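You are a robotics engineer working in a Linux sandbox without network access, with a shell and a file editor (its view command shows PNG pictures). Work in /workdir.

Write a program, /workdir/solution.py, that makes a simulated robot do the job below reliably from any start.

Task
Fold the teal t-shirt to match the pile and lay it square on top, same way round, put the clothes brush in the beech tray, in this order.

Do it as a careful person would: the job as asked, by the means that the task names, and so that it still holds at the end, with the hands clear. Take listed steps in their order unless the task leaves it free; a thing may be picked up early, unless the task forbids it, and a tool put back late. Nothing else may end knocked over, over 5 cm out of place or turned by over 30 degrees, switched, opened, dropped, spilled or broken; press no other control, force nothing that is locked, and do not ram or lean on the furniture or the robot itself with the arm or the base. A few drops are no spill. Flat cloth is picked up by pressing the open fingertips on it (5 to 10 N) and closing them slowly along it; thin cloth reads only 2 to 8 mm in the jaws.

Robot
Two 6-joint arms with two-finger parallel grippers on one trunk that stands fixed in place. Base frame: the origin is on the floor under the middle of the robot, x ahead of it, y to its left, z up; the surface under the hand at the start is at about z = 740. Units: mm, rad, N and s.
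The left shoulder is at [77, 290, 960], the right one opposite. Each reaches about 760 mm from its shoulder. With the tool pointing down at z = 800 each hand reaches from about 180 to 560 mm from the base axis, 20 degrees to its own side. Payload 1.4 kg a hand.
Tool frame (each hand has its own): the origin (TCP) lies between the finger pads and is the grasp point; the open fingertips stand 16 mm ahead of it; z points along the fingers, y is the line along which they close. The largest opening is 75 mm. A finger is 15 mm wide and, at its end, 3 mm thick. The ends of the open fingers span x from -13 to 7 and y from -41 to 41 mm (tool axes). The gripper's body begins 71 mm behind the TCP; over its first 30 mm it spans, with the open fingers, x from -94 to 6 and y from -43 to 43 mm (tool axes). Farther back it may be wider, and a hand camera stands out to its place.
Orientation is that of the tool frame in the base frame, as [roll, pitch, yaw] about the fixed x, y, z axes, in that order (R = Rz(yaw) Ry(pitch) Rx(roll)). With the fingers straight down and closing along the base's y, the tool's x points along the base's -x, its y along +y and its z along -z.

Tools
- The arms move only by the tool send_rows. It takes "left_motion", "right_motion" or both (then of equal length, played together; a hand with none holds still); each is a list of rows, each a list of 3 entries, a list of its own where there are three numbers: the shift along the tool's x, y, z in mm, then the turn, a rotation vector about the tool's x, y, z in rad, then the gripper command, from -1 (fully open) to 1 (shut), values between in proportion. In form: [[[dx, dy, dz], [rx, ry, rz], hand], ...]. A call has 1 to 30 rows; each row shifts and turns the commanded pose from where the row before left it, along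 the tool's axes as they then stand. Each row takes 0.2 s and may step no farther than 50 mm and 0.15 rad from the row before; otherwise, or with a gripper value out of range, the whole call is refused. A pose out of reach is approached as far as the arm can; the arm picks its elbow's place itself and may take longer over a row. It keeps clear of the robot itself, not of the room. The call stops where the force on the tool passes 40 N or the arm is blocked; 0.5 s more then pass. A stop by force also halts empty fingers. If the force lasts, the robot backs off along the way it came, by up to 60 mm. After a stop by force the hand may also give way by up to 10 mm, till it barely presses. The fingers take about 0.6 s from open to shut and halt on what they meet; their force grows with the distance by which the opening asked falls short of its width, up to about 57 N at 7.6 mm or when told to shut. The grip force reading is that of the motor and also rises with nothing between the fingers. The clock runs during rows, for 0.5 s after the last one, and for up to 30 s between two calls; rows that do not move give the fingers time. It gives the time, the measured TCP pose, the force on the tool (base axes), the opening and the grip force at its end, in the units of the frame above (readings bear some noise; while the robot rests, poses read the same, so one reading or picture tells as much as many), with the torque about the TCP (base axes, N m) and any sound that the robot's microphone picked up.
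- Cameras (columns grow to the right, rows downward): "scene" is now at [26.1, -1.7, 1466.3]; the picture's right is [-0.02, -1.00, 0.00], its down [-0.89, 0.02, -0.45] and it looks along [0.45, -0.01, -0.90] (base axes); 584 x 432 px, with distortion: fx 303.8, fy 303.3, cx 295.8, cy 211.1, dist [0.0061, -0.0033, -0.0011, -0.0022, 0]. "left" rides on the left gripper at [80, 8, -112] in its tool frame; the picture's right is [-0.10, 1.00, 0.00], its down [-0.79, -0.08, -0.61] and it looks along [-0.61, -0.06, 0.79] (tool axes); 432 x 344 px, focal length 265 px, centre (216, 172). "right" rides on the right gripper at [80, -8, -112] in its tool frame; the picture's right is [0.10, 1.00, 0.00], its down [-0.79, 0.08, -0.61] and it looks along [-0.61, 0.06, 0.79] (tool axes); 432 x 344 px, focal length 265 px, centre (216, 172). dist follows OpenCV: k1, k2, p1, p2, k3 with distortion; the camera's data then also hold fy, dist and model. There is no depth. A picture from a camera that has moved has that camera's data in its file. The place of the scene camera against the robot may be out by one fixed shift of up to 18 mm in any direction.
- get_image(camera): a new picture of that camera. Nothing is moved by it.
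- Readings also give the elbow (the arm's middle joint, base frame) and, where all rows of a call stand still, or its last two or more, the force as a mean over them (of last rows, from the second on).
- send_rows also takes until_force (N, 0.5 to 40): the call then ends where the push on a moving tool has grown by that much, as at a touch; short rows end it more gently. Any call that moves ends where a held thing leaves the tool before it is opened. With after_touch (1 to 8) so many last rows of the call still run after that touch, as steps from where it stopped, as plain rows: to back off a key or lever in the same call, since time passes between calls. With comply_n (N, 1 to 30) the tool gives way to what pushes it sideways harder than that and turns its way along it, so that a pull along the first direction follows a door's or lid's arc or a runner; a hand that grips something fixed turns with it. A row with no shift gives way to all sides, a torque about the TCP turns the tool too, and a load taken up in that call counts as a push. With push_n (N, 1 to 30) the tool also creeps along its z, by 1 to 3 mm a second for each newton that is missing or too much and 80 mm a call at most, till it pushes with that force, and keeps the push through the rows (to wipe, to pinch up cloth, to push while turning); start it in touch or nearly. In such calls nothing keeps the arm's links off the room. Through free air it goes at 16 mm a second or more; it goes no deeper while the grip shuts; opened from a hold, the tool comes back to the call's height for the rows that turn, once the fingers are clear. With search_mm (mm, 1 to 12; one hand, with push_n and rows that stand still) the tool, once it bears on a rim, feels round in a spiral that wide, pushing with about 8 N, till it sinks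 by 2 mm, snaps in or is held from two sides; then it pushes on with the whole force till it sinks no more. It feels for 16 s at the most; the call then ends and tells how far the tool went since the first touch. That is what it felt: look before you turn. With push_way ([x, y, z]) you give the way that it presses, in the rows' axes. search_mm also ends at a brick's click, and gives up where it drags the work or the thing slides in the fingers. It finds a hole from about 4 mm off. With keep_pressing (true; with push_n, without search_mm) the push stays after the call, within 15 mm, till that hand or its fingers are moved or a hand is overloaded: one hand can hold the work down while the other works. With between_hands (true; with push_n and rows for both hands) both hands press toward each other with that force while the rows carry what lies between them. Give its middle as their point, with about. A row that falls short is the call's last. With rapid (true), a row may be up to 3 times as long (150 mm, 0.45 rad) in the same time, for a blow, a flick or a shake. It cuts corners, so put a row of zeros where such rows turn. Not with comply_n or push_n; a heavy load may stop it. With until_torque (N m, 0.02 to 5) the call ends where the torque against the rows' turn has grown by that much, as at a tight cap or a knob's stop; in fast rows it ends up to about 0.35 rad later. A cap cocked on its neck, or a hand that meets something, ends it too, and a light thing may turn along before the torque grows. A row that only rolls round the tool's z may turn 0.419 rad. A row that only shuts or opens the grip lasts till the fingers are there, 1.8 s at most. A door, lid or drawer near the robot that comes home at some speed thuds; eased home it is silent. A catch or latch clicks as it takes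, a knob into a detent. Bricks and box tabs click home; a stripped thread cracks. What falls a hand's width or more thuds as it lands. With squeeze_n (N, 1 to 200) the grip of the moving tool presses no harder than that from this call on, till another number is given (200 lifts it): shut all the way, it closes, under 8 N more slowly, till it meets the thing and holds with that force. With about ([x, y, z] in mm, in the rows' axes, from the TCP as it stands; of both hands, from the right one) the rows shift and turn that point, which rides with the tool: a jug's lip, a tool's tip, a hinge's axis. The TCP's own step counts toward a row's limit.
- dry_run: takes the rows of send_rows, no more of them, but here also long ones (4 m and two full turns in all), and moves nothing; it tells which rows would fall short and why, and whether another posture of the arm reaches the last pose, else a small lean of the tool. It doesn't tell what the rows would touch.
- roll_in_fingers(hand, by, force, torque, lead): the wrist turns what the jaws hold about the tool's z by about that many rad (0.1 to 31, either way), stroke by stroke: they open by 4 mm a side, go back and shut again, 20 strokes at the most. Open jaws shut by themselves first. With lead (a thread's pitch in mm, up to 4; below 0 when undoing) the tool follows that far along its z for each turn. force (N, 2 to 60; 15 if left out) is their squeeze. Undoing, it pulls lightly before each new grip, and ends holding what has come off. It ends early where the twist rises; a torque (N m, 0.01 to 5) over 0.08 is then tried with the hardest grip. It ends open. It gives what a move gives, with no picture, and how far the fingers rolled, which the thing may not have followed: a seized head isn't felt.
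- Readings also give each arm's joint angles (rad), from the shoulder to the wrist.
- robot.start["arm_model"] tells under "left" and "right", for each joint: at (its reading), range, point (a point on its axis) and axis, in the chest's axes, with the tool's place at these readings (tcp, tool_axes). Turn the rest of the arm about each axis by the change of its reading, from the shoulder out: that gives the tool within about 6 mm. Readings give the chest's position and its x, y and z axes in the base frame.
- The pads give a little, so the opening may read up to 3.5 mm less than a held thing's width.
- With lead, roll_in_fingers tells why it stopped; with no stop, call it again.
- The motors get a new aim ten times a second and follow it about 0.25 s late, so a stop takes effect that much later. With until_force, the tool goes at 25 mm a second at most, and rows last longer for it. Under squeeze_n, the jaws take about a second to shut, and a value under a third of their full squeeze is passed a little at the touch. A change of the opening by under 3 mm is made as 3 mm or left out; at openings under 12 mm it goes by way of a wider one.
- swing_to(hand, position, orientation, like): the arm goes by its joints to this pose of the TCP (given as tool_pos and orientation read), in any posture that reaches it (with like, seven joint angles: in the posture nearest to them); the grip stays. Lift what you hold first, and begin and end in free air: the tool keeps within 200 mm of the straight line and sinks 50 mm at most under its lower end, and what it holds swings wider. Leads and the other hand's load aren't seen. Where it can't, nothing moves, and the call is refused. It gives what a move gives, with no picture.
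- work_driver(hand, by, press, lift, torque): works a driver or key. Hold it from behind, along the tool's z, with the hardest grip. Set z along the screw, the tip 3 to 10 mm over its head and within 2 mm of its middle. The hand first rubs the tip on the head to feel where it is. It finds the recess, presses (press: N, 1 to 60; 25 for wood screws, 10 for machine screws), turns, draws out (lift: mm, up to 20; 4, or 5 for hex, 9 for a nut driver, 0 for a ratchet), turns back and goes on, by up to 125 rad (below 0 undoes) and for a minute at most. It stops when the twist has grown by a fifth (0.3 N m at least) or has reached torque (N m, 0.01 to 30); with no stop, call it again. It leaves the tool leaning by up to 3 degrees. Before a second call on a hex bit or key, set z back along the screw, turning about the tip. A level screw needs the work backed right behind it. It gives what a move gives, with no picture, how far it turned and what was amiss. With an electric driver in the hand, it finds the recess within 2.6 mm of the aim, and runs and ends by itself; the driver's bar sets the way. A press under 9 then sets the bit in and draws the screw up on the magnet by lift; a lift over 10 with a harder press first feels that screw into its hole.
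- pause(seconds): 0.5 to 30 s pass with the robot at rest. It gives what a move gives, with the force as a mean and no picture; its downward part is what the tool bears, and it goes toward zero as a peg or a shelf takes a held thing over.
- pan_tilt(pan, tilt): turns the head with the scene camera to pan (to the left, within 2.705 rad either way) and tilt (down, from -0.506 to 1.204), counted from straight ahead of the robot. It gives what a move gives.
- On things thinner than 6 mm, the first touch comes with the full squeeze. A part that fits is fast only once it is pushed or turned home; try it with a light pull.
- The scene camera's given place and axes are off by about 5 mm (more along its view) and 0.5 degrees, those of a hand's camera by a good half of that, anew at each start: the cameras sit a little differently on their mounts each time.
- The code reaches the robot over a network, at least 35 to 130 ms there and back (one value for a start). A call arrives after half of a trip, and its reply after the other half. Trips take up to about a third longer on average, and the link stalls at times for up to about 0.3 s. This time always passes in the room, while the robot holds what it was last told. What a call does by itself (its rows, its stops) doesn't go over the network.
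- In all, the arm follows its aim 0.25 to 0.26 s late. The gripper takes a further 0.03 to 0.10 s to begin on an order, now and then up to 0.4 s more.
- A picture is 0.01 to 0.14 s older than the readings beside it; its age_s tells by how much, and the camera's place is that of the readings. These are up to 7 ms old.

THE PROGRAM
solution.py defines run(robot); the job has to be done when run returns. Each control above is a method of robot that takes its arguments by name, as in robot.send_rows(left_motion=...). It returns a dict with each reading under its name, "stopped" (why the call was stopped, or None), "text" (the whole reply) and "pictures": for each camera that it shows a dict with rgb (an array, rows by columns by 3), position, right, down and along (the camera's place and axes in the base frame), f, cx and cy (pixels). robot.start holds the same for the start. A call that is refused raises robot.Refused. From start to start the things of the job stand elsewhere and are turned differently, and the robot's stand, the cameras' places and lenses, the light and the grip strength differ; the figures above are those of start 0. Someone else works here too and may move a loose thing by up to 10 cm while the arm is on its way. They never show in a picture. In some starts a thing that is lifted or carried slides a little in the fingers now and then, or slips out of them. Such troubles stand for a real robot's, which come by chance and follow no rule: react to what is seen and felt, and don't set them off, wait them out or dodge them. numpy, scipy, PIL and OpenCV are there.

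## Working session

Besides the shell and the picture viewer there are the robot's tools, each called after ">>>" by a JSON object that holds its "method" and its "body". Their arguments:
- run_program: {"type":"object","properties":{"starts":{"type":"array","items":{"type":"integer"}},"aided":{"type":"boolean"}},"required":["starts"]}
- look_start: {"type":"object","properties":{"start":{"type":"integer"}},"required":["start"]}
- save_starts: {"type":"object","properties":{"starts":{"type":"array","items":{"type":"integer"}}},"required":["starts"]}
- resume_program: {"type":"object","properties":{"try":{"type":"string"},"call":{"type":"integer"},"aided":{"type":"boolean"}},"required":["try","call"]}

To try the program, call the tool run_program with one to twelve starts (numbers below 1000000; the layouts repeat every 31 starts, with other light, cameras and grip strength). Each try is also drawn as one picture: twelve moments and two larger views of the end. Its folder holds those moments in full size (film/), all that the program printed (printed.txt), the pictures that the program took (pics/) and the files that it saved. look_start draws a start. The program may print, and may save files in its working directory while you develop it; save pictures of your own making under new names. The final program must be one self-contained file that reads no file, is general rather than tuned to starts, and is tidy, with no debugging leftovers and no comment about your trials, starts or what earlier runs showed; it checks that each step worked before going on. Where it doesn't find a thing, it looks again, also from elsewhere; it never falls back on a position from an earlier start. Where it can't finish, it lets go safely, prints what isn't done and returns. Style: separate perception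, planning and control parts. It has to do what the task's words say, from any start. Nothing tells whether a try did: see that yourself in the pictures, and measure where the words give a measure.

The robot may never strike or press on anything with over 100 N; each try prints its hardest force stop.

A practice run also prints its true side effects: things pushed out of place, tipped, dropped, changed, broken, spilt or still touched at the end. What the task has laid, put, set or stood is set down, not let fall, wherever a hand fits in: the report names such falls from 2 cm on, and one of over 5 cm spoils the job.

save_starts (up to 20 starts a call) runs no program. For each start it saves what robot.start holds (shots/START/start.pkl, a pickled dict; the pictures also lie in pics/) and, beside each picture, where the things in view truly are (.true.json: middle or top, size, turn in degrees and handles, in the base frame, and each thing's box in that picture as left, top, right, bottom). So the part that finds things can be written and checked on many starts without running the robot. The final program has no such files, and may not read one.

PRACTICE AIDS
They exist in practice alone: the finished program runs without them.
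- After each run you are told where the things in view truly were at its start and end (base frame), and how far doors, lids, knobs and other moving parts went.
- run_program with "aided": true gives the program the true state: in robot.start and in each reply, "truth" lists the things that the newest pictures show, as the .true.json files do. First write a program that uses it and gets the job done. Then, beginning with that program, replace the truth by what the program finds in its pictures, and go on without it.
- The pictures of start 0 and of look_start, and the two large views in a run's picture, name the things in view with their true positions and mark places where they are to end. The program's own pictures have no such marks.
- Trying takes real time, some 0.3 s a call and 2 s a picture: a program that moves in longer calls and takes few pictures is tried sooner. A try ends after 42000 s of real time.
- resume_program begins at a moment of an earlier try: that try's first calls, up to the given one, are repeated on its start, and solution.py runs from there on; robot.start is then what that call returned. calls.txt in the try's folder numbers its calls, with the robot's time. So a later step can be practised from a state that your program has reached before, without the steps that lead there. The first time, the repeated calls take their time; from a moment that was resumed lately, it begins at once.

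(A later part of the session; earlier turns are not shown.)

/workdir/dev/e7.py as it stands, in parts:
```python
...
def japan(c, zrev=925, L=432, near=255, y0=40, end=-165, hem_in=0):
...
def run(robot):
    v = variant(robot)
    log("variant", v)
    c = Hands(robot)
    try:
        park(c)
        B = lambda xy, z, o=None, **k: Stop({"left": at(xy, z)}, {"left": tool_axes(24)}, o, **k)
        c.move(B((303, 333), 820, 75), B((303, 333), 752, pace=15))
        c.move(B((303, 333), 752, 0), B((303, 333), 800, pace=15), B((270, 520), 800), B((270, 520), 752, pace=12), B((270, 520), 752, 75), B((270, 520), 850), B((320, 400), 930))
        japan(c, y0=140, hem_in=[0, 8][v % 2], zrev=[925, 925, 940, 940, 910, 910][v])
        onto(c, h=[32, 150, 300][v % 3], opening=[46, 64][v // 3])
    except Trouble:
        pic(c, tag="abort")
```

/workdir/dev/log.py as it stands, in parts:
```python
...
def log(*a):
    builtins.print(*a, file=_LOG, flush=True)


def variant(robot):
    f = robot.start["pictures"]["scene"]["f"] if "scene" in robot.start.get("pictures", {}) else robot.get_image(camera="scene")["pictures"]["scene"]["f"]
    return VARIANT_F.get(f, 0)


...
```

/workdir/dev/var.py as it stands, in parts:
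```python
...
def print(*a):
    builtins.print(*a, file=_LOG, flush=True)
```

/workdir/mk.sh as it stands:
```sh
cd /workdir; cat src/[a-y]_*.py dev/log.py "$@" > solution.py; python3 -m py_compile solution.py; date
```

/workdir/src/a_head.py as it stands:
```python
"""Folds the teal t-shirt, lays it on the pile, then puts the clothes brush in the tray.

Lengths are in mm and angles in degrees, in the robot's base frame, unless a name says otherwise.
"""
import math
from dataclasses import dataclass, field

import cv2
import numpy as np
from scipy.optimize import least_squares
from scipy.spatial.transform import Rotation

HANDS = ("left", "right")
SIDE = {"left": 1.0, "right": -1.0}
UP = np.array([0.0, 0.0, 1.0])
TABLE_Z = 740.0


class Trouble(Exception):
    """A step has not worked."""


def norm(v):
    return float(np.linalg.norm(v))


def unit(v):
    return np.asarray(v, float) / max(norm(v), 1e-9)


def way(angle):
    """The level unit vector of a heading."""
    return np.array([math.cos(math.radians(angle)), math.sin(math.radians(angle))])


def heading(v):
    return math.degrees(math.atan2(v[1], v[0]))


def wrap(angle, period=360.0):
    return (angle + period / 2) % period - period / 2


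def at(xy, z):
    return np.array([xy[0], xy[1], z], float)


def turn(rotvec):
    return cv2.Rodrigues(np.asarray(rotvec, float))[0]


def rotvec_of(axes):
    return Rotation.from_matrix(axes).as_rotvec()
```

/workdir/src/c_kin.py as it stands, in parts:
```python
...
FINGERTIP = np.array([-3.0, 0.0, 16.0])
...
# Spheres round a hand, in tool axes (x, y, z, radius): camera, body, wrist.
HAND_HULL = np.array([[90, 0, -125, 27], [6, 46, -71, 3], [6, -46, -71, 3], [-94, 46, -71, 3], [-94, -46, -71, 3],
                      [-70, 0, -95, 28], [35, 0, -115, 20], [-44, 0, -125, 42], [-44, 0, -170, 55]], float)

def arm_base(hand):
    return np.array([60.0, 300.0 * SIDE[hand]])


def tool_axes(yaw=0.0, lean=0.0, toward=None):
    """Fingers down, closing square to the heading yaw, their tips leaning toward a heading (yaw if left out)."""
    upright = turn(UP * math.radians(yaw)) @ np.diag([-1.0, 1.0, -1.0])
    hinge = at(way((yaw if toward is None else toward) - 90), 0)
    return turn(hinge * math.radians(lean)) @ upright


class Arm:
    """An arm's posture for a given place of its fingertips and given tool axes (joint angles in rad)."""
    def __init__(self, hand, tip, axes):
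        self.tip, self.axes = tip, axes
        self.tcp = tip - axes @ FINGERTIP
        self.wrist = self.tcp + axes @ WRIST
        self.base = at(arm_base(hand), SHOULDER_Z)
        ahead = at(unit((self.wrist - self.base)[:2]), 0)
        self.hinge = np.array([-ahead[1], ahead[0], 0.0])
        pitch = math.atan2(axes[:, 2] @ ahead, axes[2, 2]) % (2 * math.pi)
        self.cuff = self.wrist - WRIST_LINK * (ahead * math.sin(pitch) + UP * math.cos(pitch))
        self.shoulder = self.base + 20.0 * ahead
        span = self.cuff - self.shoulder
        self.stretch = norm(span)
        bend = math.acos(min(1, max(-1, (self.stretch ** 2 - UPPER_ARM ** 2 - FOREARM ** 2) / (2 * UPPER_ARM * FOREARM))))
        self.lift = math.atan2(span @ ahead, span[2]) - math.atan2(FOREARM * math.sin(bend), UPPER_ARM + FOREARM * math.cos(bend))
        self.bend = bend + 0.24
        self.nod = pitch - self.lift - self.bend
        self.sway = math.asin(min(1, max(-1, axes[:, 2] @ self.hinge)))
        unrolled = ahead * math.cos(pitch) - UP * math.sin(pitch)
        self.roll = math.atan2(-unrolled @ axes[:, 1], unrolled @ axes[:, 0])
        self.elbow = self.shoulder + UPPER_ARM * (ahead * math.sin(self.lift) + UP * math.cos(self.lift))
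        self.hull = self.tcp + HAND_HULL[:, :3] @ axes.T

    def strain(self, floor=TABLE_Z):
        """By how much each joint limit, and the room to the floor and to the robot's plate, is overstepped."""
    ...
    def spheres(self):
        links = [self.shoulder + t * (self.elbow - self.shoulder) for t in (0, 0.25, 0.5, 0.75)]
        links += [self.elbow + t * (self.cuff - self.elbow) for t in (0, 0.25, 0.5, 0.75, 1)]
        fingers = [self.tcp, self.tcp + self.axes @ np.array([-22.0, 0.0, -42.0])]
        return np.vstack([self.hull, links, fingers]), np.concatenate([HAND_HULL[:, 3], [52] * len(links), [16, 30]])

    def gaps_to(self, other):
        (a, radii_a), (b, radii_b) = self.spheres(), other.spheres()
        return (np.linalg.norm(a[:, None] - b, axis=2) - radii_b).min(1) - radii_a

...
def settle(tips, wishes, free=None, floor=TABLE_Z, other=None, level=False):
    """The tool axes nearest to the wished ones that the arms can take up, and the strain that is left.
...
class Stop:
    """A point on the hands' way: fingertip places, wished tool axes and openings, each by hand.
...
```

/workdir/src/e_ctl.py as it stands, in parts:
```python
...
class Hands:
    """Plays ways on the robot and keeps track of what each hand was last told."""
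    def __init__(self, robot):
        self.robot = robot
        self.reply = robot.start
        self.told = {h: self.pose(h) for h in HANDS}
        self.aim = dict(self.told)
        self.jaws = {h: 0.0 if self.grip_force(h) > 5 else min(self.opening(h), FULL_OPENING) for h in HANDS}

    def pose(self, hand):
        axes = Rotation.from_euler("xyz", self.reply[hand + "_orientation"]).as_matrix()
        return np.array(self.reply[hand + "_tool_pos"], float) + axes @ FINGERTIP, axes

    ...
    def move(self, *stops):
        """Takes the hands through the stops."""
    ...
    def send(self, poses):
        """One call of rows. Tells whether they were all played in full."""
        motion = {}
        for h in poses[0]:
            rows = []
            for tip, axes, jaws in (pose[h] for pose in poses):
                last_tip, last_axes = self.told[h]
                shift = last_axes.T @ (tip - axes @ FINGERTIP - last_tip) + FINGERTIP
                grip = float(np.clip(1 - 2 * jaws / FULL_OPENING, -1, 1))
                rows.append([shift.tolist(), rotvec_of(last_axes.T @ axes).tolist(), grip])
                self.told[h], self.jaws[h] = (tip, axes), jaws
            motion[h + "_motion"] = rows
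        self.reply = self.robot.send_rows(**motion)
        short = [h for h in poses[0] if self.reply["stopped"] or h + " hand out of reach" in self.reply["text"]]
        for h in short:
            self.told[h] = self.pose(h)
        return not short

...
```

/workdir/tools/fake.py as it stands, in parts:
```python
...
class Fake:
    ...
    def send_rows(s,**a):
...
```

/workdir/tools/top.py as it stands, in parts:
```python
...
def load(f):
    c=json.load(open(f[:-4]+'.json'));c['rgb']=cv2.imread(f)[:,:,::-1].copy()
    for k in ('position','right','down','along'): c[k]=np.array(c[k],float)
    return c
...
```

```bash
cd /workdir && ls runs | tail -12; tail -22 runs/010_start0/log.txt | cut -c1-420; cat runs/010_start0/calls.txt | tail -8; cat tools/raw.py tools/sum.py; ls runs/010_start0 runs/010_start0/pics
```

```text
009_start0
009_start124
009_start155
009_start31
009_start62
009_start93
010_start0
010_start124
010_start155
010_start31
010_start62
010_start93
    r tip=[ 279.  -73. 1144.] err=[ 1.  3. -6.] rot=1 z=[ 0.73  0.02 -0.69] y=[-0.68 -0.08 -0.73] F=[0. 4. 2.] op=2.7 gf=58
#11 japan t=45.2 wall=280 
    l tip=[534. 356. 923.] err=[-5. -0. -2.] rot=1 z=[ 0.57 -0.01 -0.82] y=[-0.82  0.1  -0.57] F=[-1. -0. -0.] op=2.4 gf=57
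    r tip=[537. -75. 925.] err=[-2.  1. -0.] rot=0 z=[ 0.57  0.   -0.82] y=[-0.82 -0.08 -0.57] F=[-4. -3. -1.] op=2.7 gf=57
#12 japan t=49.6 wall=333 
    l tip=[278. 354. 754.] err=[ 5. -2.  2.] rot=1 z=[ 0.29 -0.   -0.96] y=[-0.95  0.09 -0.29] F=[ 0. -3.  2.] op=2.7 gf=57
    r tip=[280. -73. 756.] err=[7. 3. 4.] rot=2 z=[ 0.26  0.01 -0.97] y=[-0.96 -0.08 -0.26] F=[-0.  0.  1.] op=2.7 gf=57
#13 japan t=52.1 wall=367 
    l tip=[251. 355. 828.] err=[-2. -1. -2.] rot=0 z=[ 0.08 -0.   -1.  ] y=[-0.99  0.09 -0.08] F=[-1.  0. -2.] op=30.3 gf=0
    r tip=[251. -79. 827.] err=[-2. -3. -3.] rot=1 z=[ 0.09 -0.02 -1.  ] y=[-0.99 -0.09 -0.09] F=[ 1.  2. -1.] op=30.3 gf=0
#14 japan>park t=56.3 wall=371 
    l tip=[320. 400. 930.] err=[ 0.  0. -0.] rot=1 z=[ 0.01 -0.   -1.  ] y=[-0.35  0.94 -0.  ] F=[-2. -1. -0.] op=30.3 gf=0
    r tip=[ 320. -399.  931.] err=[-0.  1.  1.] rot=1 z=[ 0.   -0.01 -1.  ] y=[ 0.33  0.94 -0.01] F=[-3.  2. -2.] op=30.3 gf=0
#15 pic scene strip
   truth c [374, 150, 746] own [[341, -105, 742], [424, -105, 742], [300, 269, 741], [422, 287, 746]] neck [380, 368, 742] top 763.0 open 0.52 cor [[281, -102], [488, -92], [471, 366], [269, 351]]
strip {'left': array([286., 131.]), 'right': array([471., 131.])}
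#16 onto>pinch t=59.8 wall=374 stopped in row 14 (left hand): the arm was blocked (arm near the other arm); the commanded pose is now the measured one
    l tip=[288. 156. 825.] err=[ 2. 25. 55.] rot=2 z=[ 0.05  0.02 -1.  ] y=[-0.53  0.85 -0.01] F=[ 0. -1.  0.] op=46.2 gf=0
    r tip=[455.  90. 824.] err=[-16. -41.  54.] rot=5 z=[ 0.33  0.24 -0.91] y=[-0.52  0.86  0.04] F=[ 1.  2. -1.] op=46.2 gf=0
   TEXT ['right hand out of reach, approached as far as the arm can: row 13 (row 13: the arm would meet the other arm; short by 12.0 mm and 0.017 rad)', 'stops so far: 1', 'stopped in row 14 (left hand): the arm was blocked (arm near the other arm); the commanded pose is now the measured one']
#17 pic scene abort
   truth c [374, 150, 746] own [[341, -105, 742], [424, -105, 742], [300, 269, 741], [422, 287, 746]] neck [380, 368, 742] top 763.0 open 0.52 cor [[281, -102], [488, -92], [471, 366], [269, 351]]
10 40.8 s send_rows
11 45.2 s send_rows
12 49.6 s send_rows
13 52.1 s send_rows
14 56.3 s send_rows
15 56.4 s get_image
16 59.8 s send_rows
17 59.9 s get_image
"""raw.py RUN tag:x0,x1,y0,y1[,z] ... : rectified crops of the scene pictures logged with these tags, one row per tag"""
import sys,glob,re,cv2,numpy as np
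sys.path.insert(0,'/workdir/tools')
from top import *
import argparse
a=argparse.ArgumentParser();a.add_argument('run');a.add_argument('t',nargs='+');a.add_argument('-k',type=int,nargs='*');a.add_argument('-w',type=int,default=320);a.add_argument('-c',type=int,default=0);a=a.parse_args()
D=[d for d in sorted(glob.glob(f'/workdir/runs/{a.run}_*'),key=lambda d:[int(x) for x in re.findall(r'\d+',d)]) if not a.k or int(re.findall(r'\d+',d)[1]) in a.k]
rows=[]
for t in a.t:
    tag,b=t.split(':');b=[float(x) for x in b.split(',')];ims=[];lab=[]
    for d in D:
        tags=[(l.split()+[''])[3] for l in open(d+'/log.txt') if re.match(r'#\d+ pic scene',l)]
        F=sorted(glob.glob(d+'/pics/*scene.png'))[-len(tags):]
        I=[i for i,x in enumerate(tags) if x==tag] or [-1]
        ims.append(top(load(F[I[-1]]),*b[:4],a.w/(b[3]-b[2]),(b+[748])[4]));lab.append(re.findall(r'\d+',d)[1]+' '+tags[I[-1]])
    rows.append(mont(ims,a.c or len(D),lab))
w=min(r.shape[1] for r in rows)
cv2.imwrite('/workdir/v/a.png',np.vstack([r[:,:w] for r in rows]))
import sys,glob,re
for d in sorted(glob.glob(f'/workdir/runs/{sys.argv[1]}_*'),key=lambda d:int(re.findall(r'\d+',d)[1])):
    L=open(d+'/log.txt').read().split('\n');o=[d.split('/')[-1]];w=''
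    for i,l in enumerate(L):
        if l.startswith('#'): n=l.split()[0];m=re.search(r'wall=(\d+)',l);w=m[1] if m else w
        if l.startswith('#') and 'pinch t=' in l:
            x=[]
            for k in L[i+1:i+3]:
                m=re.search(r'op=(\S+) gf=(\S+)',k)
                if not m: break
                if float(m[1])<20: x.append(m[1]+('' if float(m[2])>30 else f'(gf{m[2]})'))
            if x: o.append(n+':'+'/'.join(x))
        if l.startswith(('   TEXT','   !!','NOTE')): o.append(f'\n    [{n} {l.strip()[:230]}]'.replace('out of reach, approached as far as the arm can','short'))
    print(*o,'wall',w)
runs/010_start0:
calls.txt
film
film.png
log.txt
pics
printed.txt
solution.py

runs/010_start0/pics:
000_left.json
000_left.png
000_right.json
000_right.png
000_scene.json
000_scene.png
021_scene.json
021_scene.png
023_scene.json
023_scene.png
```

```bash
cd /workdir && cat > dev/e8.py <<'EOF'


def run(robot):
    import pickle
    c = Hands(robot)
    c.move(Stop({h: at((320, 300 * SIDE[h]), 930) for h in HANDS}, {h: tool_axes(0) for h in HANDS}, 40, pace=48))
    rng = np.random.default_rng(variant(robot))
    out = []
    t0 = time.time()
    while len(out) < 150:
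        mid = np.array([rng.uniform(280, 480), rng.uniform(-300, 150), rng.uniform(760, 1050)])
        th = rng.uniform(0, 180)
        e = at(way(th), 0)
        R = {}
        for h in HANDS:
            rad = heading(mid[:2] + SIDE[h] * 90 * e[:2] - arm_base(h))
            R[h] = tool_axes(rad + rng.uniform(-100, 100), rng.uniform(0, 40), rad + rng.normal(0, 40))
        poses = [{h: (mid + SIDE[h] * e * L / 2, R[h]) for h in HANDS} for L in np.linspace(340, 80, 27)]
        if any(Arm(h, *p[h]).strain().max() > 0 for p in (poses[0], poses[13], poses[-1]) for h in HANDS):
            continue
        g = [Arm("left", *p["left"]).gaps_to(Arm("right", *p["right"])).min() for p in poses]
        if g[0] < 70 or g[-1] > 15:
            continue
        motion = {}
        for h in HANDS:
            last = c.told[h]
            rows = []
            for p in poses:
                tip, axes = p[h]
                rows.append([(last[1].T @ (tip - axes @ FINGERTIP - last[0]) + FINGERTIP).tolist(), rotvec_of(last[1].T @ axes).tolist(), 0.0])
                last = p[h]
            motion[h + "_motion"] = rows
        try:
            text = robot.dry_run(**motion)["text"]
        except robot.Refused as ex:
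            text = "REFUSED " + str(ex)
        out.append((poses, text))
        log(len(out), round(time.time() - t0), text[:600])
        if time.time() - t0 > 400:
            break
    pickle.dump(out, open("dry.pkl", "wb"))
EOF
sh mk.sh dev/e8.py
```

```text
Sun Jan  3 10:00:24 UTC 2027
```

>>> {"method": "run_program", "body": {"starts": [0,31], "aided": true}}

```text
start 0: the program ran to its end; ended at 17 s after 151 calls; force stops 0; side effects: none; picture: runs/011_start0/film.png
truly, at the start (base frame, mm): teal t-shirt middle [384.0, 37.0, 747.0], its own corners (two of the hem, then the upper outer ends) [[220.0, 198.0, 742.0], [202.0, -86.0, 742.0], [418.0, -202.0, 743.0], [496.0, 262.0, 743.0]], the middle of its top edge [573.0, 9.0, 746.0], 67% lying open; clothes brush middle [303.0, 333.0, 756.0], turned 114.0 degrees; tee tray top [519.0, -367.0, 745.0], turned -95.0 degrees; folded teal t-shirt middle [306.0, -395.0, 771.0], turned -91.0 degrees; folded teal t-shirt middle [303.0, -392.0, 750.0], turned -93.0 degrees
truly, at the end (base frame, mm): teal t-shirt middle [384.0, 37.0, 747.0], its own corners (two of the hem, then the upper outer ends) [[220.0, 198.0, 742.0], [202.0, -86.0, 742.0], [418.0, -202.0, 743.0], [496.0, 262.0, 743.0]], the middle of its top edge [573.0, 9.0, 746.0], 67% lying open; clothes brush middle [303.0, 333.0, 756.0], turned 114.0 degrees; tee tray top [519.0, -367.0, 745.0], turned -95.0 degrees; folded teal t-shirt middle [306.0, -395.0, 771.0], turned -91.0 degrees; folded teal t-shirt middle [303.0, -392.0, 750.0], turned -93.0 degrees; beech tray middle [519.0, -367.0, 752.0], turned -95.0 degrees; wheel knob middle [420.0, 530.0, 749.0], turned -90.0 degrees; yellow slider middle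 [422.0, 602.0, 757.0], turned -102.0 degrees; stop peg middle [495.0, 630.0, 755.0], turned -90.0 degrees; red slider middle [422.0, 685.0, 757.0], turned -82.0 degrees

start 31: the program ran to its end; ended at 10 s after 151 calls; force stops 0; side effects: none; picture: runs/011_start31/film.png
truly, at the start (base frame, mm): teal t-shirt middle [384.0, 37.0, 747.0], its own corners (two of the hem, then the upper outer ends) [[220.0, 198.0, 742.0], [202.0, -86.0, 742.0], [418.0, -202.0, 743.0], [496.0, 262.0, 743.0]], the middle of its top edge [573.0, 9.0, 746.0], 67% lying open; clothes brush middle [303.0, 333.0, 756.0], turned 114.0 degrees; tee tray top [519.0, -367.0, 745.0], turned -95.0 degrees; folded teal t-shirt middle [306.0, -395.0, 771.0], turned -91.0 degrees; folded teal t-shirt middle [303.0, -392.0, 750.0], turned -93.0 degrees; beech tray middle [519.0, -367.0, 752.0], turned -95.0 degrees
truly, at the end (base frame, mm): teal t-shirt middle [384.0, 37.0, 747.0], its own corners (two of the hem, then the upper outer ends) [[220.0, 198.0, 742.0], [202.0, -86.0, 742.0], [418.0, -202.0, 743.0], [496.0, 262.0, 743.0]], the middle of its top edge [573.0, 9.0, 746.0], 67% lying open; clothes brush middle [303.0, 333.0, 756.0], turned 114.0 degrees; tee tray top [519.0, -367.0, 745.0], turned -95.0 degrees; folded teal t-shirt middle [306.0, -395.0, 771.0], turned -91.0 degrees; folded teal t-shirt middle [303.0, -392.0, 750.0], turned -93.0 degrees; beech tray middle [519.0, -367.0, 752.0], turned -95.0 degrees; wheel knob middle [420.0, 530.0, 749.0], turned -90.0 degrees; yellow slider middle [422.0, 602.0, 757.0], turned -102.0 degrees; stop peg middle [495.0, 630.0, 755.0], turned -90.0 degrees; red slider middle [422.0, 685.0, 757.0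], turned -82.0 degrees
```

```bash
cd /workdir && head -6 runs/011_start0/log.txt | cut -c1-600; tail -1 runs/011_start0/log.txt | cut -c1-200
```

```text
#1  t=1.6 wall=1 
    l tip=[320. 300. 930.] err=[-0. -0. -0.] rot=1 z=[-0.01  0.01 -1.  ] y=[-0.    1.    0.01] F=[ 4. -1.  1.] op=39.8 gf=0
    r tip=[ 322. -297.  935.] err=[2. 3. 5.] rot=1 z=[ 0.01 -0.01 -1.  ] y=[ 0.01  1.   -0.01] F=[2. 1. 0.] op=39.8 gf=0
1 0 every row is in reach
2 0 every row is in reach
3 1 left hand would fall short: row 16 (row 16: the arm would meet the other arm; short by 3.0 mm and 0.0 rad; another posture of the arm reaches the last pose)
150 28 every row is in reach
```

```bash
cd /workdir && grep -c "every row" runs/011_start*/log.txt; grep -v "every row" runs/011_start0/log.txt | sed -n 4,16p | cut -c1-420
```

```text
runs/011_start0/log.txt:114
runs/011_start31/log.txt:115
3 1 left hand would fall short: row 16 (row 16: the arm would meet the other arm; short by 3.0 mm and 0.0 rad; another posture of the arm reaches the last pose)
7 1 left hand would fall short: row 27 (row 27: the arm would meet the other arm; short by 4.0 mm and 0.0 rad; another posture of the arm reaches the last pose)
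12 2 left hand would fall short: row 23 (row 23: the arm would meet the other arm; short by 5.0 mm and 0.0 rad; another posture of the arm reaches the last pose)
14 3 left hand would fall short: row 1, 2, 3, 4, 5, 6, 7, 8, 9, 10, 11, 12, 13, 14, 15, 16, 17, 18, 19, 20, 21, 22, 23, 24, 25, 26, 27 (row 1: the arm would meet the robot's body; short by 75.0 mm and 0.332 rad; another posture of the arm reaches the last pose)
24 4 left hand would fall short: row 20 (row 20: the arm would meet the other arm; short by 4.0 mm and 0.0 rad; another posture of the arm reaches the last pose)
26 5 left hand would fall short: row 23 (row 23: the arm would meet the other arm; short by 4.0 mm and 0.0 rad; another posture of the arm reaches the last pose)
27 5 left hand would fall short: row 26 (row 26: the arm would meet the other arm; short by 4.0 mm and 0.0 rad; another posture of the arm reaches the last pose)
31 6 right hand would fall short: row 24 (row 24: the arm would meet the other arm; short by 4.0 mm and 0.0 rad; another posture of the arm reaches the last pose)
41 8 left hand would fall short: row 13 (row 13: the arm would meet the other arm; short by 5.0 mm and 0.0 rad; another posture of the arm reaches the last pose)
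45 9 right hand would fall short: row 23 (row 23: the arm would meet the other arm; short by 4.0 mm and 0.0 rad; another posture of the arm reaches the last pose)
49 9 left hand would fall short: row 25 (row 25: the arm would meet the other arm; short by 4.0 mm and 0.0 rad; another posture of the arm reaches the last pose)
57 11 left hand would fall short: row 17 (row 17: the arm would meet the other arm; short by 4.0 mm and 0.0 rad; another posture of the arm reaches the last pose)
59 11 left hand would fall short: row 26 (row 26: the arm would meet the other arm; short by 5.0 mm and 0.0 rad; another posture of the arm reaches the last pose)
```

```bash
cd /workdir && cat > dev/e8.py <<'EOF'


def run(robot):
    import pickle
    c = Hands(robot)
    v = variant(robot)
    still, mover = HANDS[::-1] if v % 2 == 0 else HANDS
    c.move(Stop({h: at((320, 420 * SIDE[h]), 950) for h in HANDS}, {h: tool_axes(0) for h in HANDS}, 40, pace=48))
    rng = np.random.default_rng(v)
    out = []
    t0 = time.time()

    def draw(h, p):
        rad = heading(p[:2] - arm_base(h))
        return tool_axes(rad + rng.uniform(-100, 100), rng.uniform(0, 40), rad + rng.normal(0, 40))

    while time.time() - t0 < 200:
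        p0 = np.array([rng.uniform(290, 500), SIDE[still] * rng.uniform(-200, 250), rng.uniform(850, 1000)])
        R0 = draw(still, p0)
        if Arm(still, p0, R0).strain().max() > 0:
            continue
        try:
            c.move(Stop({still: p0}, {still: R0}, pace=48))
        except Trouble:
            pass
        S = c.pose(still)
        A = Arm(still, *S)
        n = 0
        for _ in range(400):
            e = at(way(SIDE[mover] * rng.uniform(-20, 200)), rng.normal(0, 0.1))
            R = draw(mover, p0 + 180 * e)
            poses = [(p0 + e * L, R) for L in np.linspace(340, 80, 29)]
            if any(Arm(mover, *p).strain().max() > 0 for p in (poses[0], poses[13], poses[-1])):
                continue
            if Arm(mover, *poses[0]).gaps_to(A).min() < 70 or Arm(mover, *poses[-1]).gaps_to(A).min() > 15:
                continue
            last = c.told[mover]
            rows = []
            for tip, axes in poses:
                rows.append([(last[1].T @ (tip - axes @ FINGERTIP - last[0]) + FINGERTIP).tolist(), rotvec_of(last[1].T @ axes).tolist(), 0.0])
                last = (tip, axes)
            try:
                text = robot.dry_run(**{mover + "_motion": rows})["text"]
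            except robot.Refused as ex:
                text = "REFUSED " + str(ex)
            out.append((still, S, mover, poses, text))
            n += 1
            if n == 14:
                break
    pickle.dump(out, open("dry.pkl", "wb"))
EOF
sh mk.sh dev/e8.py
```

```text
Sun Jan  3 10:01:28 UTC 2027
```

>>> {"method": "run_program", "body": {"starts": [0,31], "aided": true}}

```text
start 0: the program ran to its end; ended at 199 s after 676 calls; force stops 0; side effects: none; picture: runs/012_start0/film.png
truly, at the start (base frame, mm): teal t-shirt middle [384.0, 37.0, 747.0], its own corners (two of the hem, then the upper outer ends) [[220.0, 198.0, 742.0], [202.0, -86.0, 742.0], [418.0, -202.0, 743.0], [496.0, 262.0, 743.0]], the middle of its top edge [573.0, 9.0, 746.0], 67% lying open; clothes brush middle [303.0, 333.0, 756.0], turned 114.0 degrees; tee tray top [519.0, -367.0, 745.0], turned -95.0 degrees; folded teal t-shirt middle [306.0, -395.0, 771.0], turned -91.0 degrees; folded teal t-shirt middle [303.0, -392.0, 750.0], turned -93.0 degrees
truly, at the end (base frame, mm): teal t-shirt middle [384.0, 37.0, 747.0], its own corners (two of the hem, then the upper outer ends) [[220.0, 198.0, 742.0], [202.0, -86.0, 742.0], [418.0, -202.0, 743.0], [496.0, 262.0, 743.0]], the middle of its top edge [573.0, 9.0, 746.0], 67% lying open; clothes brush middle [303.0, 333.0, 756.0], turned 114.0 degrees; wheel knob middle [420.0, 530.0, 749.0], turned -90.0 degrees; yellow slider middle [422.0, 602.0, 757.0], turned -102.0 degrees; stop peg middle [495.0, 630.0, 755.0], turned -90.0 degrees; red slider middle [422.0, 685.0, 757.0], turned -82.0 degrees; blue slider middle [422.0, 768.0, 757.0], turned -85.0 degrees; folded teal t-shirt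 middle [306.0, -395.0, 771.0], turned -91.0 degrees; treat wheel middle [520.0, 730.0, 749.0], turned -90.0 degrees; folded teal t-shirt middle [303.0, -392.0, 750.0], turned -93.0 degrees

start 31: the program ran to its end; ended at 186 s after 742 calls; force stops 0; side effects: none; picture: runs/012_start31/film.png
truly, at the start (base frame, mm): teal t-shirt middle [384.0, 37.0, 747.0], its own corners (two of the hem, then the upper outer ends) [[220.0, 198.0, 742.0], [202.0, -86.0, 742.0], [418.0, -202.0, 743.0], [496.0, 262.0, 743.0]], the middle of its top edge [573.0, 9.0, 746.0], 67% lying open; clothes brush middle [303.0, 333.0, 756.0], turned 114.0 degrees; tee tray top [519.0, -367.0, 745.0], turned -95.0 degrees; folded teal t-shirt middle [306.0, -395.0, 771.0], turned -91.0 degrees; folded teal t-shirt middle [303.0, -392.0, 750.0], turned -93.0 degrees; beech tray middle [519.0, -367.0, 752.0], turned -95.0 degrees
truly, at the end (base frame, mm): teal t-shirt middle [384.0, 37.0, 747.0], its own corners (two of the hem, then the upper outer ends) [[220.0, 198.0, 742.0], [202.0, -86.0, 742.0], [418.0, -202.0, 743.0], [496.0, 262.0, 743.0]], the middle of its top edge [573.0, 9.0, 746.0], 67% lying open; clothes brush middle [303.0, 333.0, 756.0], turned 114.0 degrees; tee tray top [519.0, -367.0, 745.0], turned -95.0 degrees; folded teal t-shirt middle [306.0, -395.0, 771.0], turned -91.0 degrees; folded teal t-shirt middle [303.0, -392.0, 750.0], turned -93.0 degrees; beech tray middle [519.0, -367.0, 752.0], turned -95.0 degrees
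```

```bash
cd /workdir && cat > tools/fitg.py <<'EOF'
import pickle,re,sys,numpy as np
exec(open('src/a_head.py').read()+open('src/c_kin.py').read())
D=pickle.load(open('runs/012_start0/dry.pkl','rb'))+pickle.load(open('runs/012_start31/dry.pkl','rb'))
B=[];OK=[];other=0
for still,S,mover,poses,text in D:
    m=re.search(r'row (\d+): the arm would meet the other arm; short by ([\d.]+)',text)
    if m and int(m[1])>1:
        k=int(m[1])-1
        B.append((Arm(still,*S),Arm(mover,*poses[k]),Arm(mover,*poses[k-1]),float(m[2]),text))
    elif 'every row' in text: OK.append((Arm(still,*S),Arm(mover,*poses[-1])))
    else: other+=1
if __name__=='__main__':
    print(len(D),len(B),len(OK),other)
    names='cam c1 c2 c3 c4 nose back body wrist u0 u1 u2 u3 f0 f1 f2 f3 f4 tcp fing'.split()
    from collections import defaultdict
    G=defaultdict(list)
    for a,b,b0,s,t in B:
        (p,r),(q,u)=a.spheres(),b.spheres()
        d=np.linalg.norm(p[:,None]-q,axis=2)-u-r[:,None]
        i,j=np.unravel_index(d.argmin(),d.shape)
        G[tuple(sorted([names[i],names[j]]))].append(d.min())
    for k,v in sorted(G.items(),key=lambda kv:-len(kv[1])): print(k,len(v),np.percentile(v,[0,25,50,75,100]).round())
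    print('ok',np.percentile([a.gaps_to(b).min() for a,b in OK],[0,25,50,75,100]).round())
    print('all',np.percentile(sum(G.values(),[]),[0,25,50,75,90,99,100]).round())
    for b in B[:5]: print(b[4][:200])
EOF
python3 tools/fitg.py
```

```text
1321 617 430 274
('wrist', 'wrist') 70 [-8. 11. 16. 24. 48.]
('c3', 'nose') 58 [-29. -12.  -3.   7.  29.]
('c4', 'nose') 50 [-21.  -8.   3.  10.  40.]
('body', 'cam') 45 [-61. -41. -32. -22.  30.]
('body', 'c3') 42 [-30. -12.  -4.   7.  27.]
('body', 'c4') 35 [-21. -13.  -3.   9.  23.]
('cam', 'wrist') 32 [-53. -33.  -8.   3.  27.]
('c3', 'wrist') 26 [-28.  -9.  12.  18.  36.]
('c2', 'nose') 22 [-22.  -6.   3.  11.  35.]
('nose', 'wrist') 17 [-17.  -6.   3.   9.  31.]
('c1', 'nose') 15 [-10.  -2.   3.   9.  24.]
('c3', 'fing') 14 [-18.  -5.  -1.   7.  16.]
('c4', 'fing') 14 [-14.  -8.  -2.   3.   9.]
('f3', 'f4') 11 [-32. -28.   3.  11.  22.]
('c4', 'wrist') 11 [-23. -14.  -7.  10.  20.]
('back', 'nose') 10 [-40. -24. -11.  -2.   9.]
('back', 'c3') 10 [-14.  -1.   6.   8.  13.]
('body', 'nose') 10 [-3. -0.  6. 10. 16.]
('cam', 'nose') 8 [-39. -12.  -2.   3.  11.]
('cam', 'fing') 7 [-26. -17.  -8.  -6.  12.]
('nose', 'nose') 7 [-16.  -4.   3.   8.  13.]
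('c3', 'c4') 7 [ 6. 10. 19. 26. 33.]
('back', 'c4') 6 [-0. 13. 17. 24. 32.]
('back', 'cam') 6 [-19. -11.  -4.  -2.  22.]
('c1', 'c3') 6 [-2. 12. 12. 14. 22.]
('f3', 'wrist') 6 [ 3. 12. 20. 24. 27.]
('c4', 'cam') 6 [-16. -13.  -9.   6.  17.]
('c2', 'c4') 6 [-1.  1.  8. 16. 19.]
('f4', 'wrist') 5 [19. 24. 37. 37. 39.]
('f4', 'f4') 4 [-11.  -4.  -1.   2.   9.]
('c3', 'cam') 4 [ 3.  3.  8. 14. 18.]
('c2', 'wrist') 4 [-6. 15. 25. 28. 28.]
('c1', 'wrist') 4 [ 4.  7. 10. 19. 39.]
('body', 'wrist') 4 [13. 16. 23. 31. 32.]
('c2', 'c3') 4 [ 1.  7. 12. 15. 15.]
('fing', 'nose') 3 [-14. -11.  -7.  -3.   1.]
('c3', 'c3') 3 [ 9. 10. 11. 16. 21.]
('f2', 'wrist') 3 [ 2.  3.  3.  7. 11.]
('c2', 'cam') 3 [-23. -10.   2.   5.   7.]
('f2', 'f4') 3 [-34. -24. -14.  -6.   2.]
('c1', 'c2') 2 [18. 18. 19. 19. 19.]
('f1', 'wrist') 2 [42. 44. 46. 49. 51.]
('back', 'back') 2 [-27. -19. -12.  -5.   2.]
('c2', 'fing') 2 [-0.  1.  1.  2.  3.]
('body', 'c1') 2 [14. 18. 21. 25. 29.]
('c1', 'cam') 1 [-16. -16. -16. -16. -16.]
('cam', 'cam') 1 [-17. -17. -17. -17. -17.]
('c4', 'c4') 1 [6. 6. 6. 6. 6.]
('body', 'c2') 1 [4. 4. 4. 4. 4.]
('back', 'fing') 1 [-20. -20. -20. -20. -20.]
('f0', 'f4') 1 [36. 36. 36. 36. 36.]
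ok [-63. -16.  -2.   8.  15.]
all [-61. -11.   2.  13.  23.  39.  51.]
left hand would fall short: row 21, 22, 23, 24, 25, 26, 27, 28, 29 (row 21: the arm would meet the other arm; short by 8.0 mm and 0.0 rad; no clear posture reaches the last pose from here; it does wit
left hand would fall short: row 28, 29 (row 28: the arm would meet the other arm; short by 5.0 mm and 0.0 rad; no clear posture reaches the last pose from here; it does with the tool turned by [-0.122
left hand would fall short: row 24, 25, 26, 27, 28, 29 (row 24: the arm would meet the other arm; short by 12.0 mm and 0.0 rad; no clear posture reaches the last pose from here; it does with the tool 
left hand would fall short: row 28, 29 (row 28: the arm would meet the other arm; short by 6.0 mm and 0.0 rad; no clear posture reaches the last pose from here; it does with the tool turned by [0.157,
left hand would fall short: row 27, 28, 29 (row 27: the arm would meet the other arm; short by 11.0 mm and 0.0 rad; no clear posture reaches the last pose from here; it does with the tool turned by [-
```

```bash
cd /workdir && cat > tools/fitg2.py <<'EOF'
import sys; sys.path.insert(0,'tools')
from fitg import *
def pack(L):
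    return dict(tcp=np.array([a.tcp for a in L]),R=np.array([a.axes for a in L]),sh=np.array([a.shoulder for a in L]),el=np.array([a.elbow for a in L]),cu=np.array([a.cuff for a in L]),wr=np.array([a.wrist for a in L]),hi=np.array([a.hinge for a in L]))
def sph(P,x):
    c=x[:15].reshape(5,3); s=x[15:23].reshape(2,4)
    H=np.vstack([np.c_[c[:,0],np.zeros(5),c[:,1],c[:,2]],s,s*[1,-1,1,1]])
    p=P['tcp'][:,None]+np.einsum('nij,kj->nki',P['R'],H[:,:3])
    d=P['wr']-P['cu'];d/=np.linalg.norm(d,axis=1)[:,None];n=np.cross(P['hi'],d)
    f=P['cu']-P['el'];m=np.cross(P['hi'],f/np.linalg.norm(f,axis=1)[:,None])
    L=[P['sh']+t*(P['el']-P['sh']) for t in (0,.25,.5,.75)]+[P['el']]+[P['el']+t*f+m*x[28] for t in (.25,.5,.75)]+[P['cu'],P['wr']+n*x[26]]
    return np.concatenate([p,np.stack(L,1)],1),np.r_[H[:,3],[52]*4,x[23],[x[24]]*3,x[25],x[27]]
def gap(P,Q,x):
    (p,r),(q,u)=sph(P,x),sph(Q,x)
    d=(np.linalg.norm(p[:,:,None]-q[:,None],axis=3)-u-r[:,None]).reshape(len(p),-1)
    m=d.min(1);return m-2*np.log(np.exp(-(d-m[:,None])/2).sum(1))
P,Q=pack([b[0] for b in B]),pack([b[2] for b in B]);P2,Q2=pack([b[0] for b in OK]),pack([b[1] for b in OK])
for s in (-35,35):
    x0=np.array([80,-120,15, -44,-115,48, -44,-170,45, 0,0,16,-22,-42,30, 0,40,-75,10, -85,40,-75,10, 52,45,50,s,45,0.])
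    f=lambda x:np.r_[gap(P,Q,x),np.minimum(gap(P2,Q2,x),0),0.3*(x-x0)]
    r=least_squares(f,x0,loss='soft_l1',f_scale=5,max_nfev=25,diff_step=None)
    x=r.x
    print(r.cost,x[:15].reshape(5,3).round().tolist(),x[15:23].reshape(2,4).round().tolist(),x[23:].round())
    print(np.percentile(gap(P,Q,x),[0,1,10,25,50,75,90,99,100]).round(),np.percentile(gap(P2,Q2,x),[0,1,10,25]).round())
EOF
timeout 560 python3 tools/fitg2.py
```

```text
6358.761939853088 [[88.0, -125.0, 11.0], [-44.0, -153.0, 33.0], [-44.0, -184.0, 36.0], [0.0, -0.0, 16.0], [-12.0, -23.0, 31.0]] [[-6.0, 37.0, -90.0, 4.0], [-94.0, 41.0, -80.0, 6.0]] [ 66.  29.  53. -66.  36.   5.]
[-16. -12.  -6.  -3.   0.   4.   7.  13.  23.] [-13.  -9.  -0.   6.]
7739.606577970769 [[77.0, -90.0, 12.0], [-74.0, -73.0, 5.0], [-43.0, -178.0, 37.0], [-2.0, 21.0, 38.0], [-15.0, -48.0, 2.0]] [[-12.0, 57.0, -87.0, 5.0], [-89.0, 40.0, -91.0, 8.0]] [ 68.  29.  54. -64.  37.   6.]
[-16. -13.  -6.  -3.   1.   4.   8.  17.  38.] [-14.  -9.  -2.   1.]
```

```bash
cd /workdir && python3 - <<'EOF'
s=open('src/c_kin.py').read()
s=s.replace("""HAND_HULL = np.array([[90, 0, -125, 27], [6, 46, -71, 3], [6, -46, -71, 3], [-94, 46, -71, 3], [-94, -46, -71, 3],
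                      [-70, 0, -95, 28], [35, 0, -115, 20], [-44, 0, -125, 42], [-44, 0, -170, 55]], float)""",
"""HAND_HULL = np.array([[90, 0, -125, 24], [0, 40, -77, 7], [0, -40, -77, 7], [-92, 41, -78, 8], [-92, -41, -78, 8],
                      [-72, 0, -92, 24], [35, 0, -115, 16], [-44, 0, -125, 36], [-44, 0, -178, 40]], float)""")
s=s.replace("""        self.hull = self.tcp + HAND_HULL[:, :3] @ axes.T
""","""        self.wrist_motor = self.wrist - 66.0 * unrolled
        self.hull = self.tcp + HAND_HULL[:, :3] @ axes.T
""")
s=s.replace("""        fingers = [self.tcp, self.tcp + self.axes @ np.array([-22.0, 0.0, -42.0])]
        return np.vstack([self.hull, links, fingers]), np.concatenate([HAND_HULL[:, 3], [52] * len(links), [16, 30]])""",
"""        fingers = [self.tcp, self.tcp + self.axes @ np.array([-16.0, 0.0, -32.0])]
        radii = [52, 52, 52, 52, 66, 34, 34, 34, 53, 37, 16, 30]
        return np.vstack([self.hull, links, self.wrist_motor, fingers]), np.concatenate([HAND_HULL[:, 3], radii])""")
open('src/c_kin.py','w').write(s)
EOF
python3 tools/fitg.py | grep -E "^(ok|all)"; python3 - <<'EOF'
import os;os.chdir('/workdir')
exec(open('src/a_head.py').read()+open('src/c_kin.py').read())
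a=Arm('left',np.array([300,300,800.]),tool_axes(0));print(a.wrist,a.wrist_motor)
for P in [dict(left=(286,131),right=(471,131)),dict(left=(286,30),right=(471,30)),dict(left=(330,30),right=(515,30))]:
  for W in [dict(left=tool_axes(12, 18), right=tool_axes(28, 0)),dict(left=tool_axes(0, 0), right=tool_axes(0, 0))]:
    R0,bad=settle({k: at(P[k], 745) for k in P}, W, np.array([0, 1., 0]), level=True)
    print(P,round(bad,3),[(h,R0[h][:,2].round(2),round(heading(R0[h][:,1])-90)) for h in R0])
EOF
```

```text
[341.  300.  982.3] [407.  300.  982.3]
{'left': (286, 131), 'right': (471, 131)} 0.007 [('left', array([ 0.2 ,  0.21, -0.96]), 47), ('right', array([ 0.31,  0.26, -0.91]), 40)]
{'left': (286, 131), 'right': (471, 131)} 0.038 [('left', array([ 0.16,  0.15, -0.98]), 40), ('right', array([ 0.29,  0.27, -0.92]), 41)]
{'left': (286, 30), 'right': (471, 30)} 0.002 [('left', array([ 0.06,  0.03, -1.  ]), 30), ('right', array([ 0.23,  0.15, -0.96]), 34)]
{'left': (286, 30), 'right': (471, 30)} 0.022 [('left', array([ 0.06,  0.02, -1.  ]), 31), ('right', array([ 0.27,  0.12, -0.96]), 23)]
{'left': (330, 30), 'right': (515, 30)} 0.001 [('left', array([ 0.34,  0.1 , -0.93]), 16), ('right', array([ 0.25,  0.18, -0.95]), 36)]
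{'left': (330, 30), 'right': (515, 30)} 0.042 [('left', array([ 0.03, -0.01, -1.  ]), 23), ('right', array([ 0.24,  0.14, -0.96]), 23)]Traceback (most recent call last):
  File "/workdir/tools/fitg.py", line 21, in <module>
    G[tuple(sorted([names[i],names[j]]))].append(d.min())
                             ~~~~~^^^
IndexError: list index out of range
```

```bash
cd /workdir && for d in runs/010_*; do echo $d; grep -oE "^    [lr] |op=\S+ gf=\S+" $d/log.txt | paste - - | awk '{printf "%s:%s/%s ", $1, substr($2,4), substr($3,4)}'; echo; done; sed -n 8,30p runs/010_start31/log.txt | cut -c1-200
```

```text
runs/010_start0
l:75.1/0 r:75.1/0 l:75.1/0 l:74.5/0 r:37.7/0 r:4.8/9 r:4.4/8 l:37.7/0 l:2.7/56 l:2.7/57 r:4.4/6 l:2.4/57 r:2.7/58 l:2.4/57 r:2.7/57 l:2.7/57 r:2.7/57 l:30.3/0 r:30.3/0 l:30.3/0 r:30.3/0 l:46.2/0 r:46.2/0 
runs/010_start124
l:75.0/0 r:75.0/0 l:75.0/0 l:75.0/0 r:38.1/0 r:4.8/8 r:2.8/57 l:38.1/0 l:2.8/57 l:2.8/57 r:2.8/57 l:2.8/57 r:2.5/56 l:2.8/57 r:2.5/57 l:2.8/57 r:2.5/56 l:30.5/0 r:30.0/0 l:30.5/0 r:30.0/0 l:64.4/0 r:64.4/0 l:64.4/0 r:64.4/0 l:64.4/0 r:64.4/0 
runs/010_start155
l:75.0/0 r:75.0/0 l:75.0/0 l:75.0/0 r:38.1/0 r:3.0/57 r:2.7/57 l:37.8/0 l:3.9/7 l:3.9/6 r:2.7/57 l:3.9/6 r:2.7/57 l:3.9/6 r:2.7/57 l:2.7/57 r:2.7/57 l:30.0/0 r:30.3/0 l:30.0/0 r:30.3/0 l:64.8/0 r:63.9/0 
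runs/010_start31
l:75.1/0 r:75.1/0 l:75.1/0 l:74.8/0 r:38.3/0 r:3.2/57 r:3.0/57 l:37.8/0 l:3.8/10 l:3.8/9 r:3.0/57 l:3.5/9 r:3.0/57 l:3.5/9 r:3.0/57 l:3.5/9 r:2.7/57 l:29.7/0 r:29.7/0 l:29.7/0 r:29.7/0 l:46.7/0 r:46.4/0 l:46.7/0 r:46.4/0 l:46.7/0 r:46.4/0 
runs/010_start62
l:75.1/0 r:75.1/0 l:75.1/0 l:75.1/0 r:38.0/0 r:3.8/6 r:2.9/57 l:38.0/0 l:3.8/7 l:3.8/7 r:2.6/58 l:3.8/6 r:2.6/57 l:3.8/6 r:2.6/57 l:3.8/6 r:2.6/57 l:29.6/0 r:29.6/0 l:29.6/0 r:29.6/0 l:45.5/0 r:46.4/0 
runs/010_start93
l:75.1/0 r:75.1/0 l:75.1/0 l:74.9/0 r:38.0/0 r:4.5/11 r:4.1/8 l:37.6/0 l:4.0/10 l:3.8/9 r:4.0/7 l:3.8/9 r:4.0/7 l:3.8/9 r:4.0/7 l:3.6/8 r:3.8/6 l:30.2/0 r:29.7/0 l:30.2/0 r:29.7/0 l:64.3/0 r:64.6/0 l:64.3/0 r:64.6/0 l:64.3/0 r:64.6/0 
    l tip=[321. 400. 926.] err=[ 1. -0. -4.] rot=1 z=[-0.01 -0.01 -1.  ] y=[-0.41  0.91 -0.  ] F=[-1.  1. -2.] op=74.8 gf=0
#4 japan>pinch t=14.7 wall=10 
    r tip=[223. 117. 761.] err=[2. 2. 3.] rot=1 z=[-0.43 -0.02 -0.9 ] y=[-0.08  1.    0.01] F=[-3. -2.  1.] op=38.3 gf=0
#5 japan>pinch t=18.2 wall=38 
    r tip=[220. 116. 751.] err=[-3.  5. 24.] rot=3 z=[-0.46 -0.03 -0.89] y=[-0.07  1.    0.01] F=[ 0. -1.  4.] op=3.2 gf=57
#6 japan t=21.1 wall=64 
    r tip=[263.  94. 784.] err=[-2. -1. -6.] rot=1 z=[-0.16  0.54 -0.82] y=[-0.32  0.76  0.56] F=[ 1.  3. -1.] op=3.0 gf=57
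#7 japan>pinch t=24.1 wall=87 
    l tip=[559.  93. 761.] err=[-0.  1.  3.] rot=0 z=[ 0.21 -0.   -0.98] y=[ 0.  1. -0.] F=[-5.  2.  1.] op=37.8 gf=0
#8 japan>pinch t=27.4 wall=128 
    l tip=[560.  92. 744.] err=[11. -4. 20.] rot=2 z=[ 0.21 -0.   -0.98] y=[ 0.  1. -0.] F=[-4.  2.  5.] op=3.8 gf=10
#9 japan t=31.4 wall=179 
    l tip=[544. 271. 968.] err=[ 1. -2. -6.] rot=1 z=[ 0.39 -0.01 -0.92] y=[-0.67  0.69 -0.29] F=[ 5. -0.  2.] op=3.8 gf=9
    r tip=[286. -36. 973.] err=[-0.  0. -1.] rot=1 z=[ 0.34  0.12 -0.93] y=[-0.77  0.6  -0.2 ] F=[1. 0. 0.] op=3.0 gf=57
#10 japan t=35.1 wall=213 
    l tip=[ 279.  357. 1146.] err=[ 1.  1. -4.] rot=1 z=[ 0.7  -0.   -0.72] y=[-0.71  0.08 -0.69] F=[ 1. -2. -2.] op=3.5 gf=9
    r tip=[ 278.  -73. 1144.] err=[-0.  3. -6.] rot=1 z=[ 0.73  0.02 -0.69] y=[-0.68 -0.08 -0.72] F=[1. 3. 2.] op=3.0 gf=57
#11 japan t=39.5 wall=242 
    l tip=[535. 353. 924.] err=[-4. -3. -1.] rot=1 z=[ 0.56 -0.01 -0.83] y=[-0.82  0.09 -0.56] F=[-3. -0. -0.] op=3.5 gf=9
    r tip=[535. -77. 927.] err=[-4. -1.  2.] rot=1 z=[ 0.57  0.   -0.82] y=[-0.82 -0.08 -0.57] F=[-4. -2. -1.] op=3.0 gf=57
#12 japan t=43.9 wall=279 
    l tip=[276. 355. 754.] err=[ 3. -1.  2.] rot=0 z=[ 0.28 -0.   -0.96] y=[-0.96  0.09 -0.28] F=[ 0. -1.  1.] op=3.5 gf=9
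    r tip=[279. -72. 756.] err=[6. 4. 4.] rot=2 z=[ 0.27  0.01 -0.96] y=[-0.96 -0.08 -0.27] F=[1. 1. 1.] op=2.7 gf=57
```

```bash
cd /workdir && python3 - <<'EOF'
s=open('dev/e7.py').read()
s=s.replace("japan(c, y0=140, hem_in=[0, 8][v % 2], zrev=[925, 925, 940, 940, 910, 910][v])","japan(c, y0=110, hem_in=4, near=270)")
s=s.replace("    c = Hands(robot)\n","    c = Hands(robot)\n    if v % 2:\n        c.extra = dict(squeeze_n=50)\n")
open('dev/e7.py','w').write(s)
s=open('src/e_ctl.py').read()
s=s.replace("self.robot.send_rows(**motion)","self.robot.send_rows(**motion, **self.extra)").replace("        self.reply = robot.start\n","        self.reply = robot.start\n        self.extra = {}\n")
open('src/e_ctl.py','w').write(s)
EOF
sh mk.sh dev/e7.py; cat tools/fake.py; python3 tools/fake.py 0 | grep -E "!!|Error|end"
```

```text
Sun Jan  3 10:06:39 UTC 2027
"""Runs solution.py on a kinematic stand-in, to catch slips of the pen and poses out of reach."""
import sys,pickle,numpy as np,importlib.util
from scipy.spatial.transform import Rotation as Rot
sp=importlib.util.spec_from_file_location('solution','/workdir/solution.py');S=importlib.util.module_from_spec(sp);sys.modules['solution']=S;sp.loader.exec_module(S)
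def margin(a): return min((516.2-a.stretch)/100,2.059-a.lift,3.054-a.bend,1.536-abs(a.nod),1.536-abs(a.sway),2.059-abs(a.roll))
class Fake:
    class Refused(Exception):pass
    def __init__(s,k):
        s.start=pickle.load(open(f'/workdir/shots/{k}/start.pkl','rb'));s.d=dict(s.start);s.n=0
    def send_rows(s,**a):
        s.d=dict(s.d);A={};s.n+=1
        n=len(a.get('left_motion',a.get('right_motion')))
        for h in('left','right'):
            p=np.array(s.d[h+'_tool_pos']);R=Rot.from_euler('xyz',s.d[h+'_orientation']).as_matrix()
            if h+'_motion' not in a: A[h]=[S.Arm(h,p+R@S.FINGERTIP,R)]*n;continue
            rows=a[h+'_motion'];assert len(rows)<=30
            A[h]=[]
            for d,r,g in rows:
                k=3 if a.get('rapid') else 1
                assert np.linalg.norm(d)<=50*k and np.linalg.norm(r)<=.15*k and abs(g)<=1,(d,r,g)
                p=p+R@d;R=R@Rot.from_rotvec(r).as_matrix();A[h].append(S.Arm(h,p+R@S.FINGERTIP,R))
            w=min(A[h],key=margin)
            if margin(w)<0: print('   !! OUT OF REACH call',S._N[0]+1,h,round(margin(w),2),w.tip.round(),np.round([w.stretch,w.bend,w.nod,w.sway,w.roll],2))
            w=max(A[h],key=lambda a:a.strain(700)[6:].max());b=w.strain(700)[6:].max()*120
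            if b>8: print('   !! PLATE call',S._N[0]+1,h,round(b),w.tip.round())
            s.d[h+'_tool_pos']=p;s.d[h+'_orientation']=Rot.from_matrix(R).as_euler('xyz');s.d[h+'_opening']=max(3,(1-g)*37.5);s.d[h+'_grasp_force']=57*(g>.99)
        g=[l.gaps_to(r).min() for l,r in zip(A['left'],A['right'])];i=int(np.argmin(g))
        if g[i]<15: print('   !! GAP call',S._N[0]+1,round(g[i]),A['left'][i].tip.round(),A['right'][i].tip.round())
        s.d['time_s']=round(s.d['time_s']+.2*n+.6,1)
        return s.d
    def get_image(s,camera): return dict(s.d,truth=[dict(name="teal t-shirt",centre=[400,0,745],own_corners=[[675,200,742]]*4,neck=[380,20,745],top_z=0,lies_open=0,corners=[[470,275,742],[470,-195,742],[255,-195,742],[255,275,742]])])
    def pan_tilt(s,**k): return s.d
    def pause(s,**k): return s.d
if __name__=='__main__':
    for k in sys.argv[1:]: S.run(Fake(int(k)))
#25 pic scene end
```

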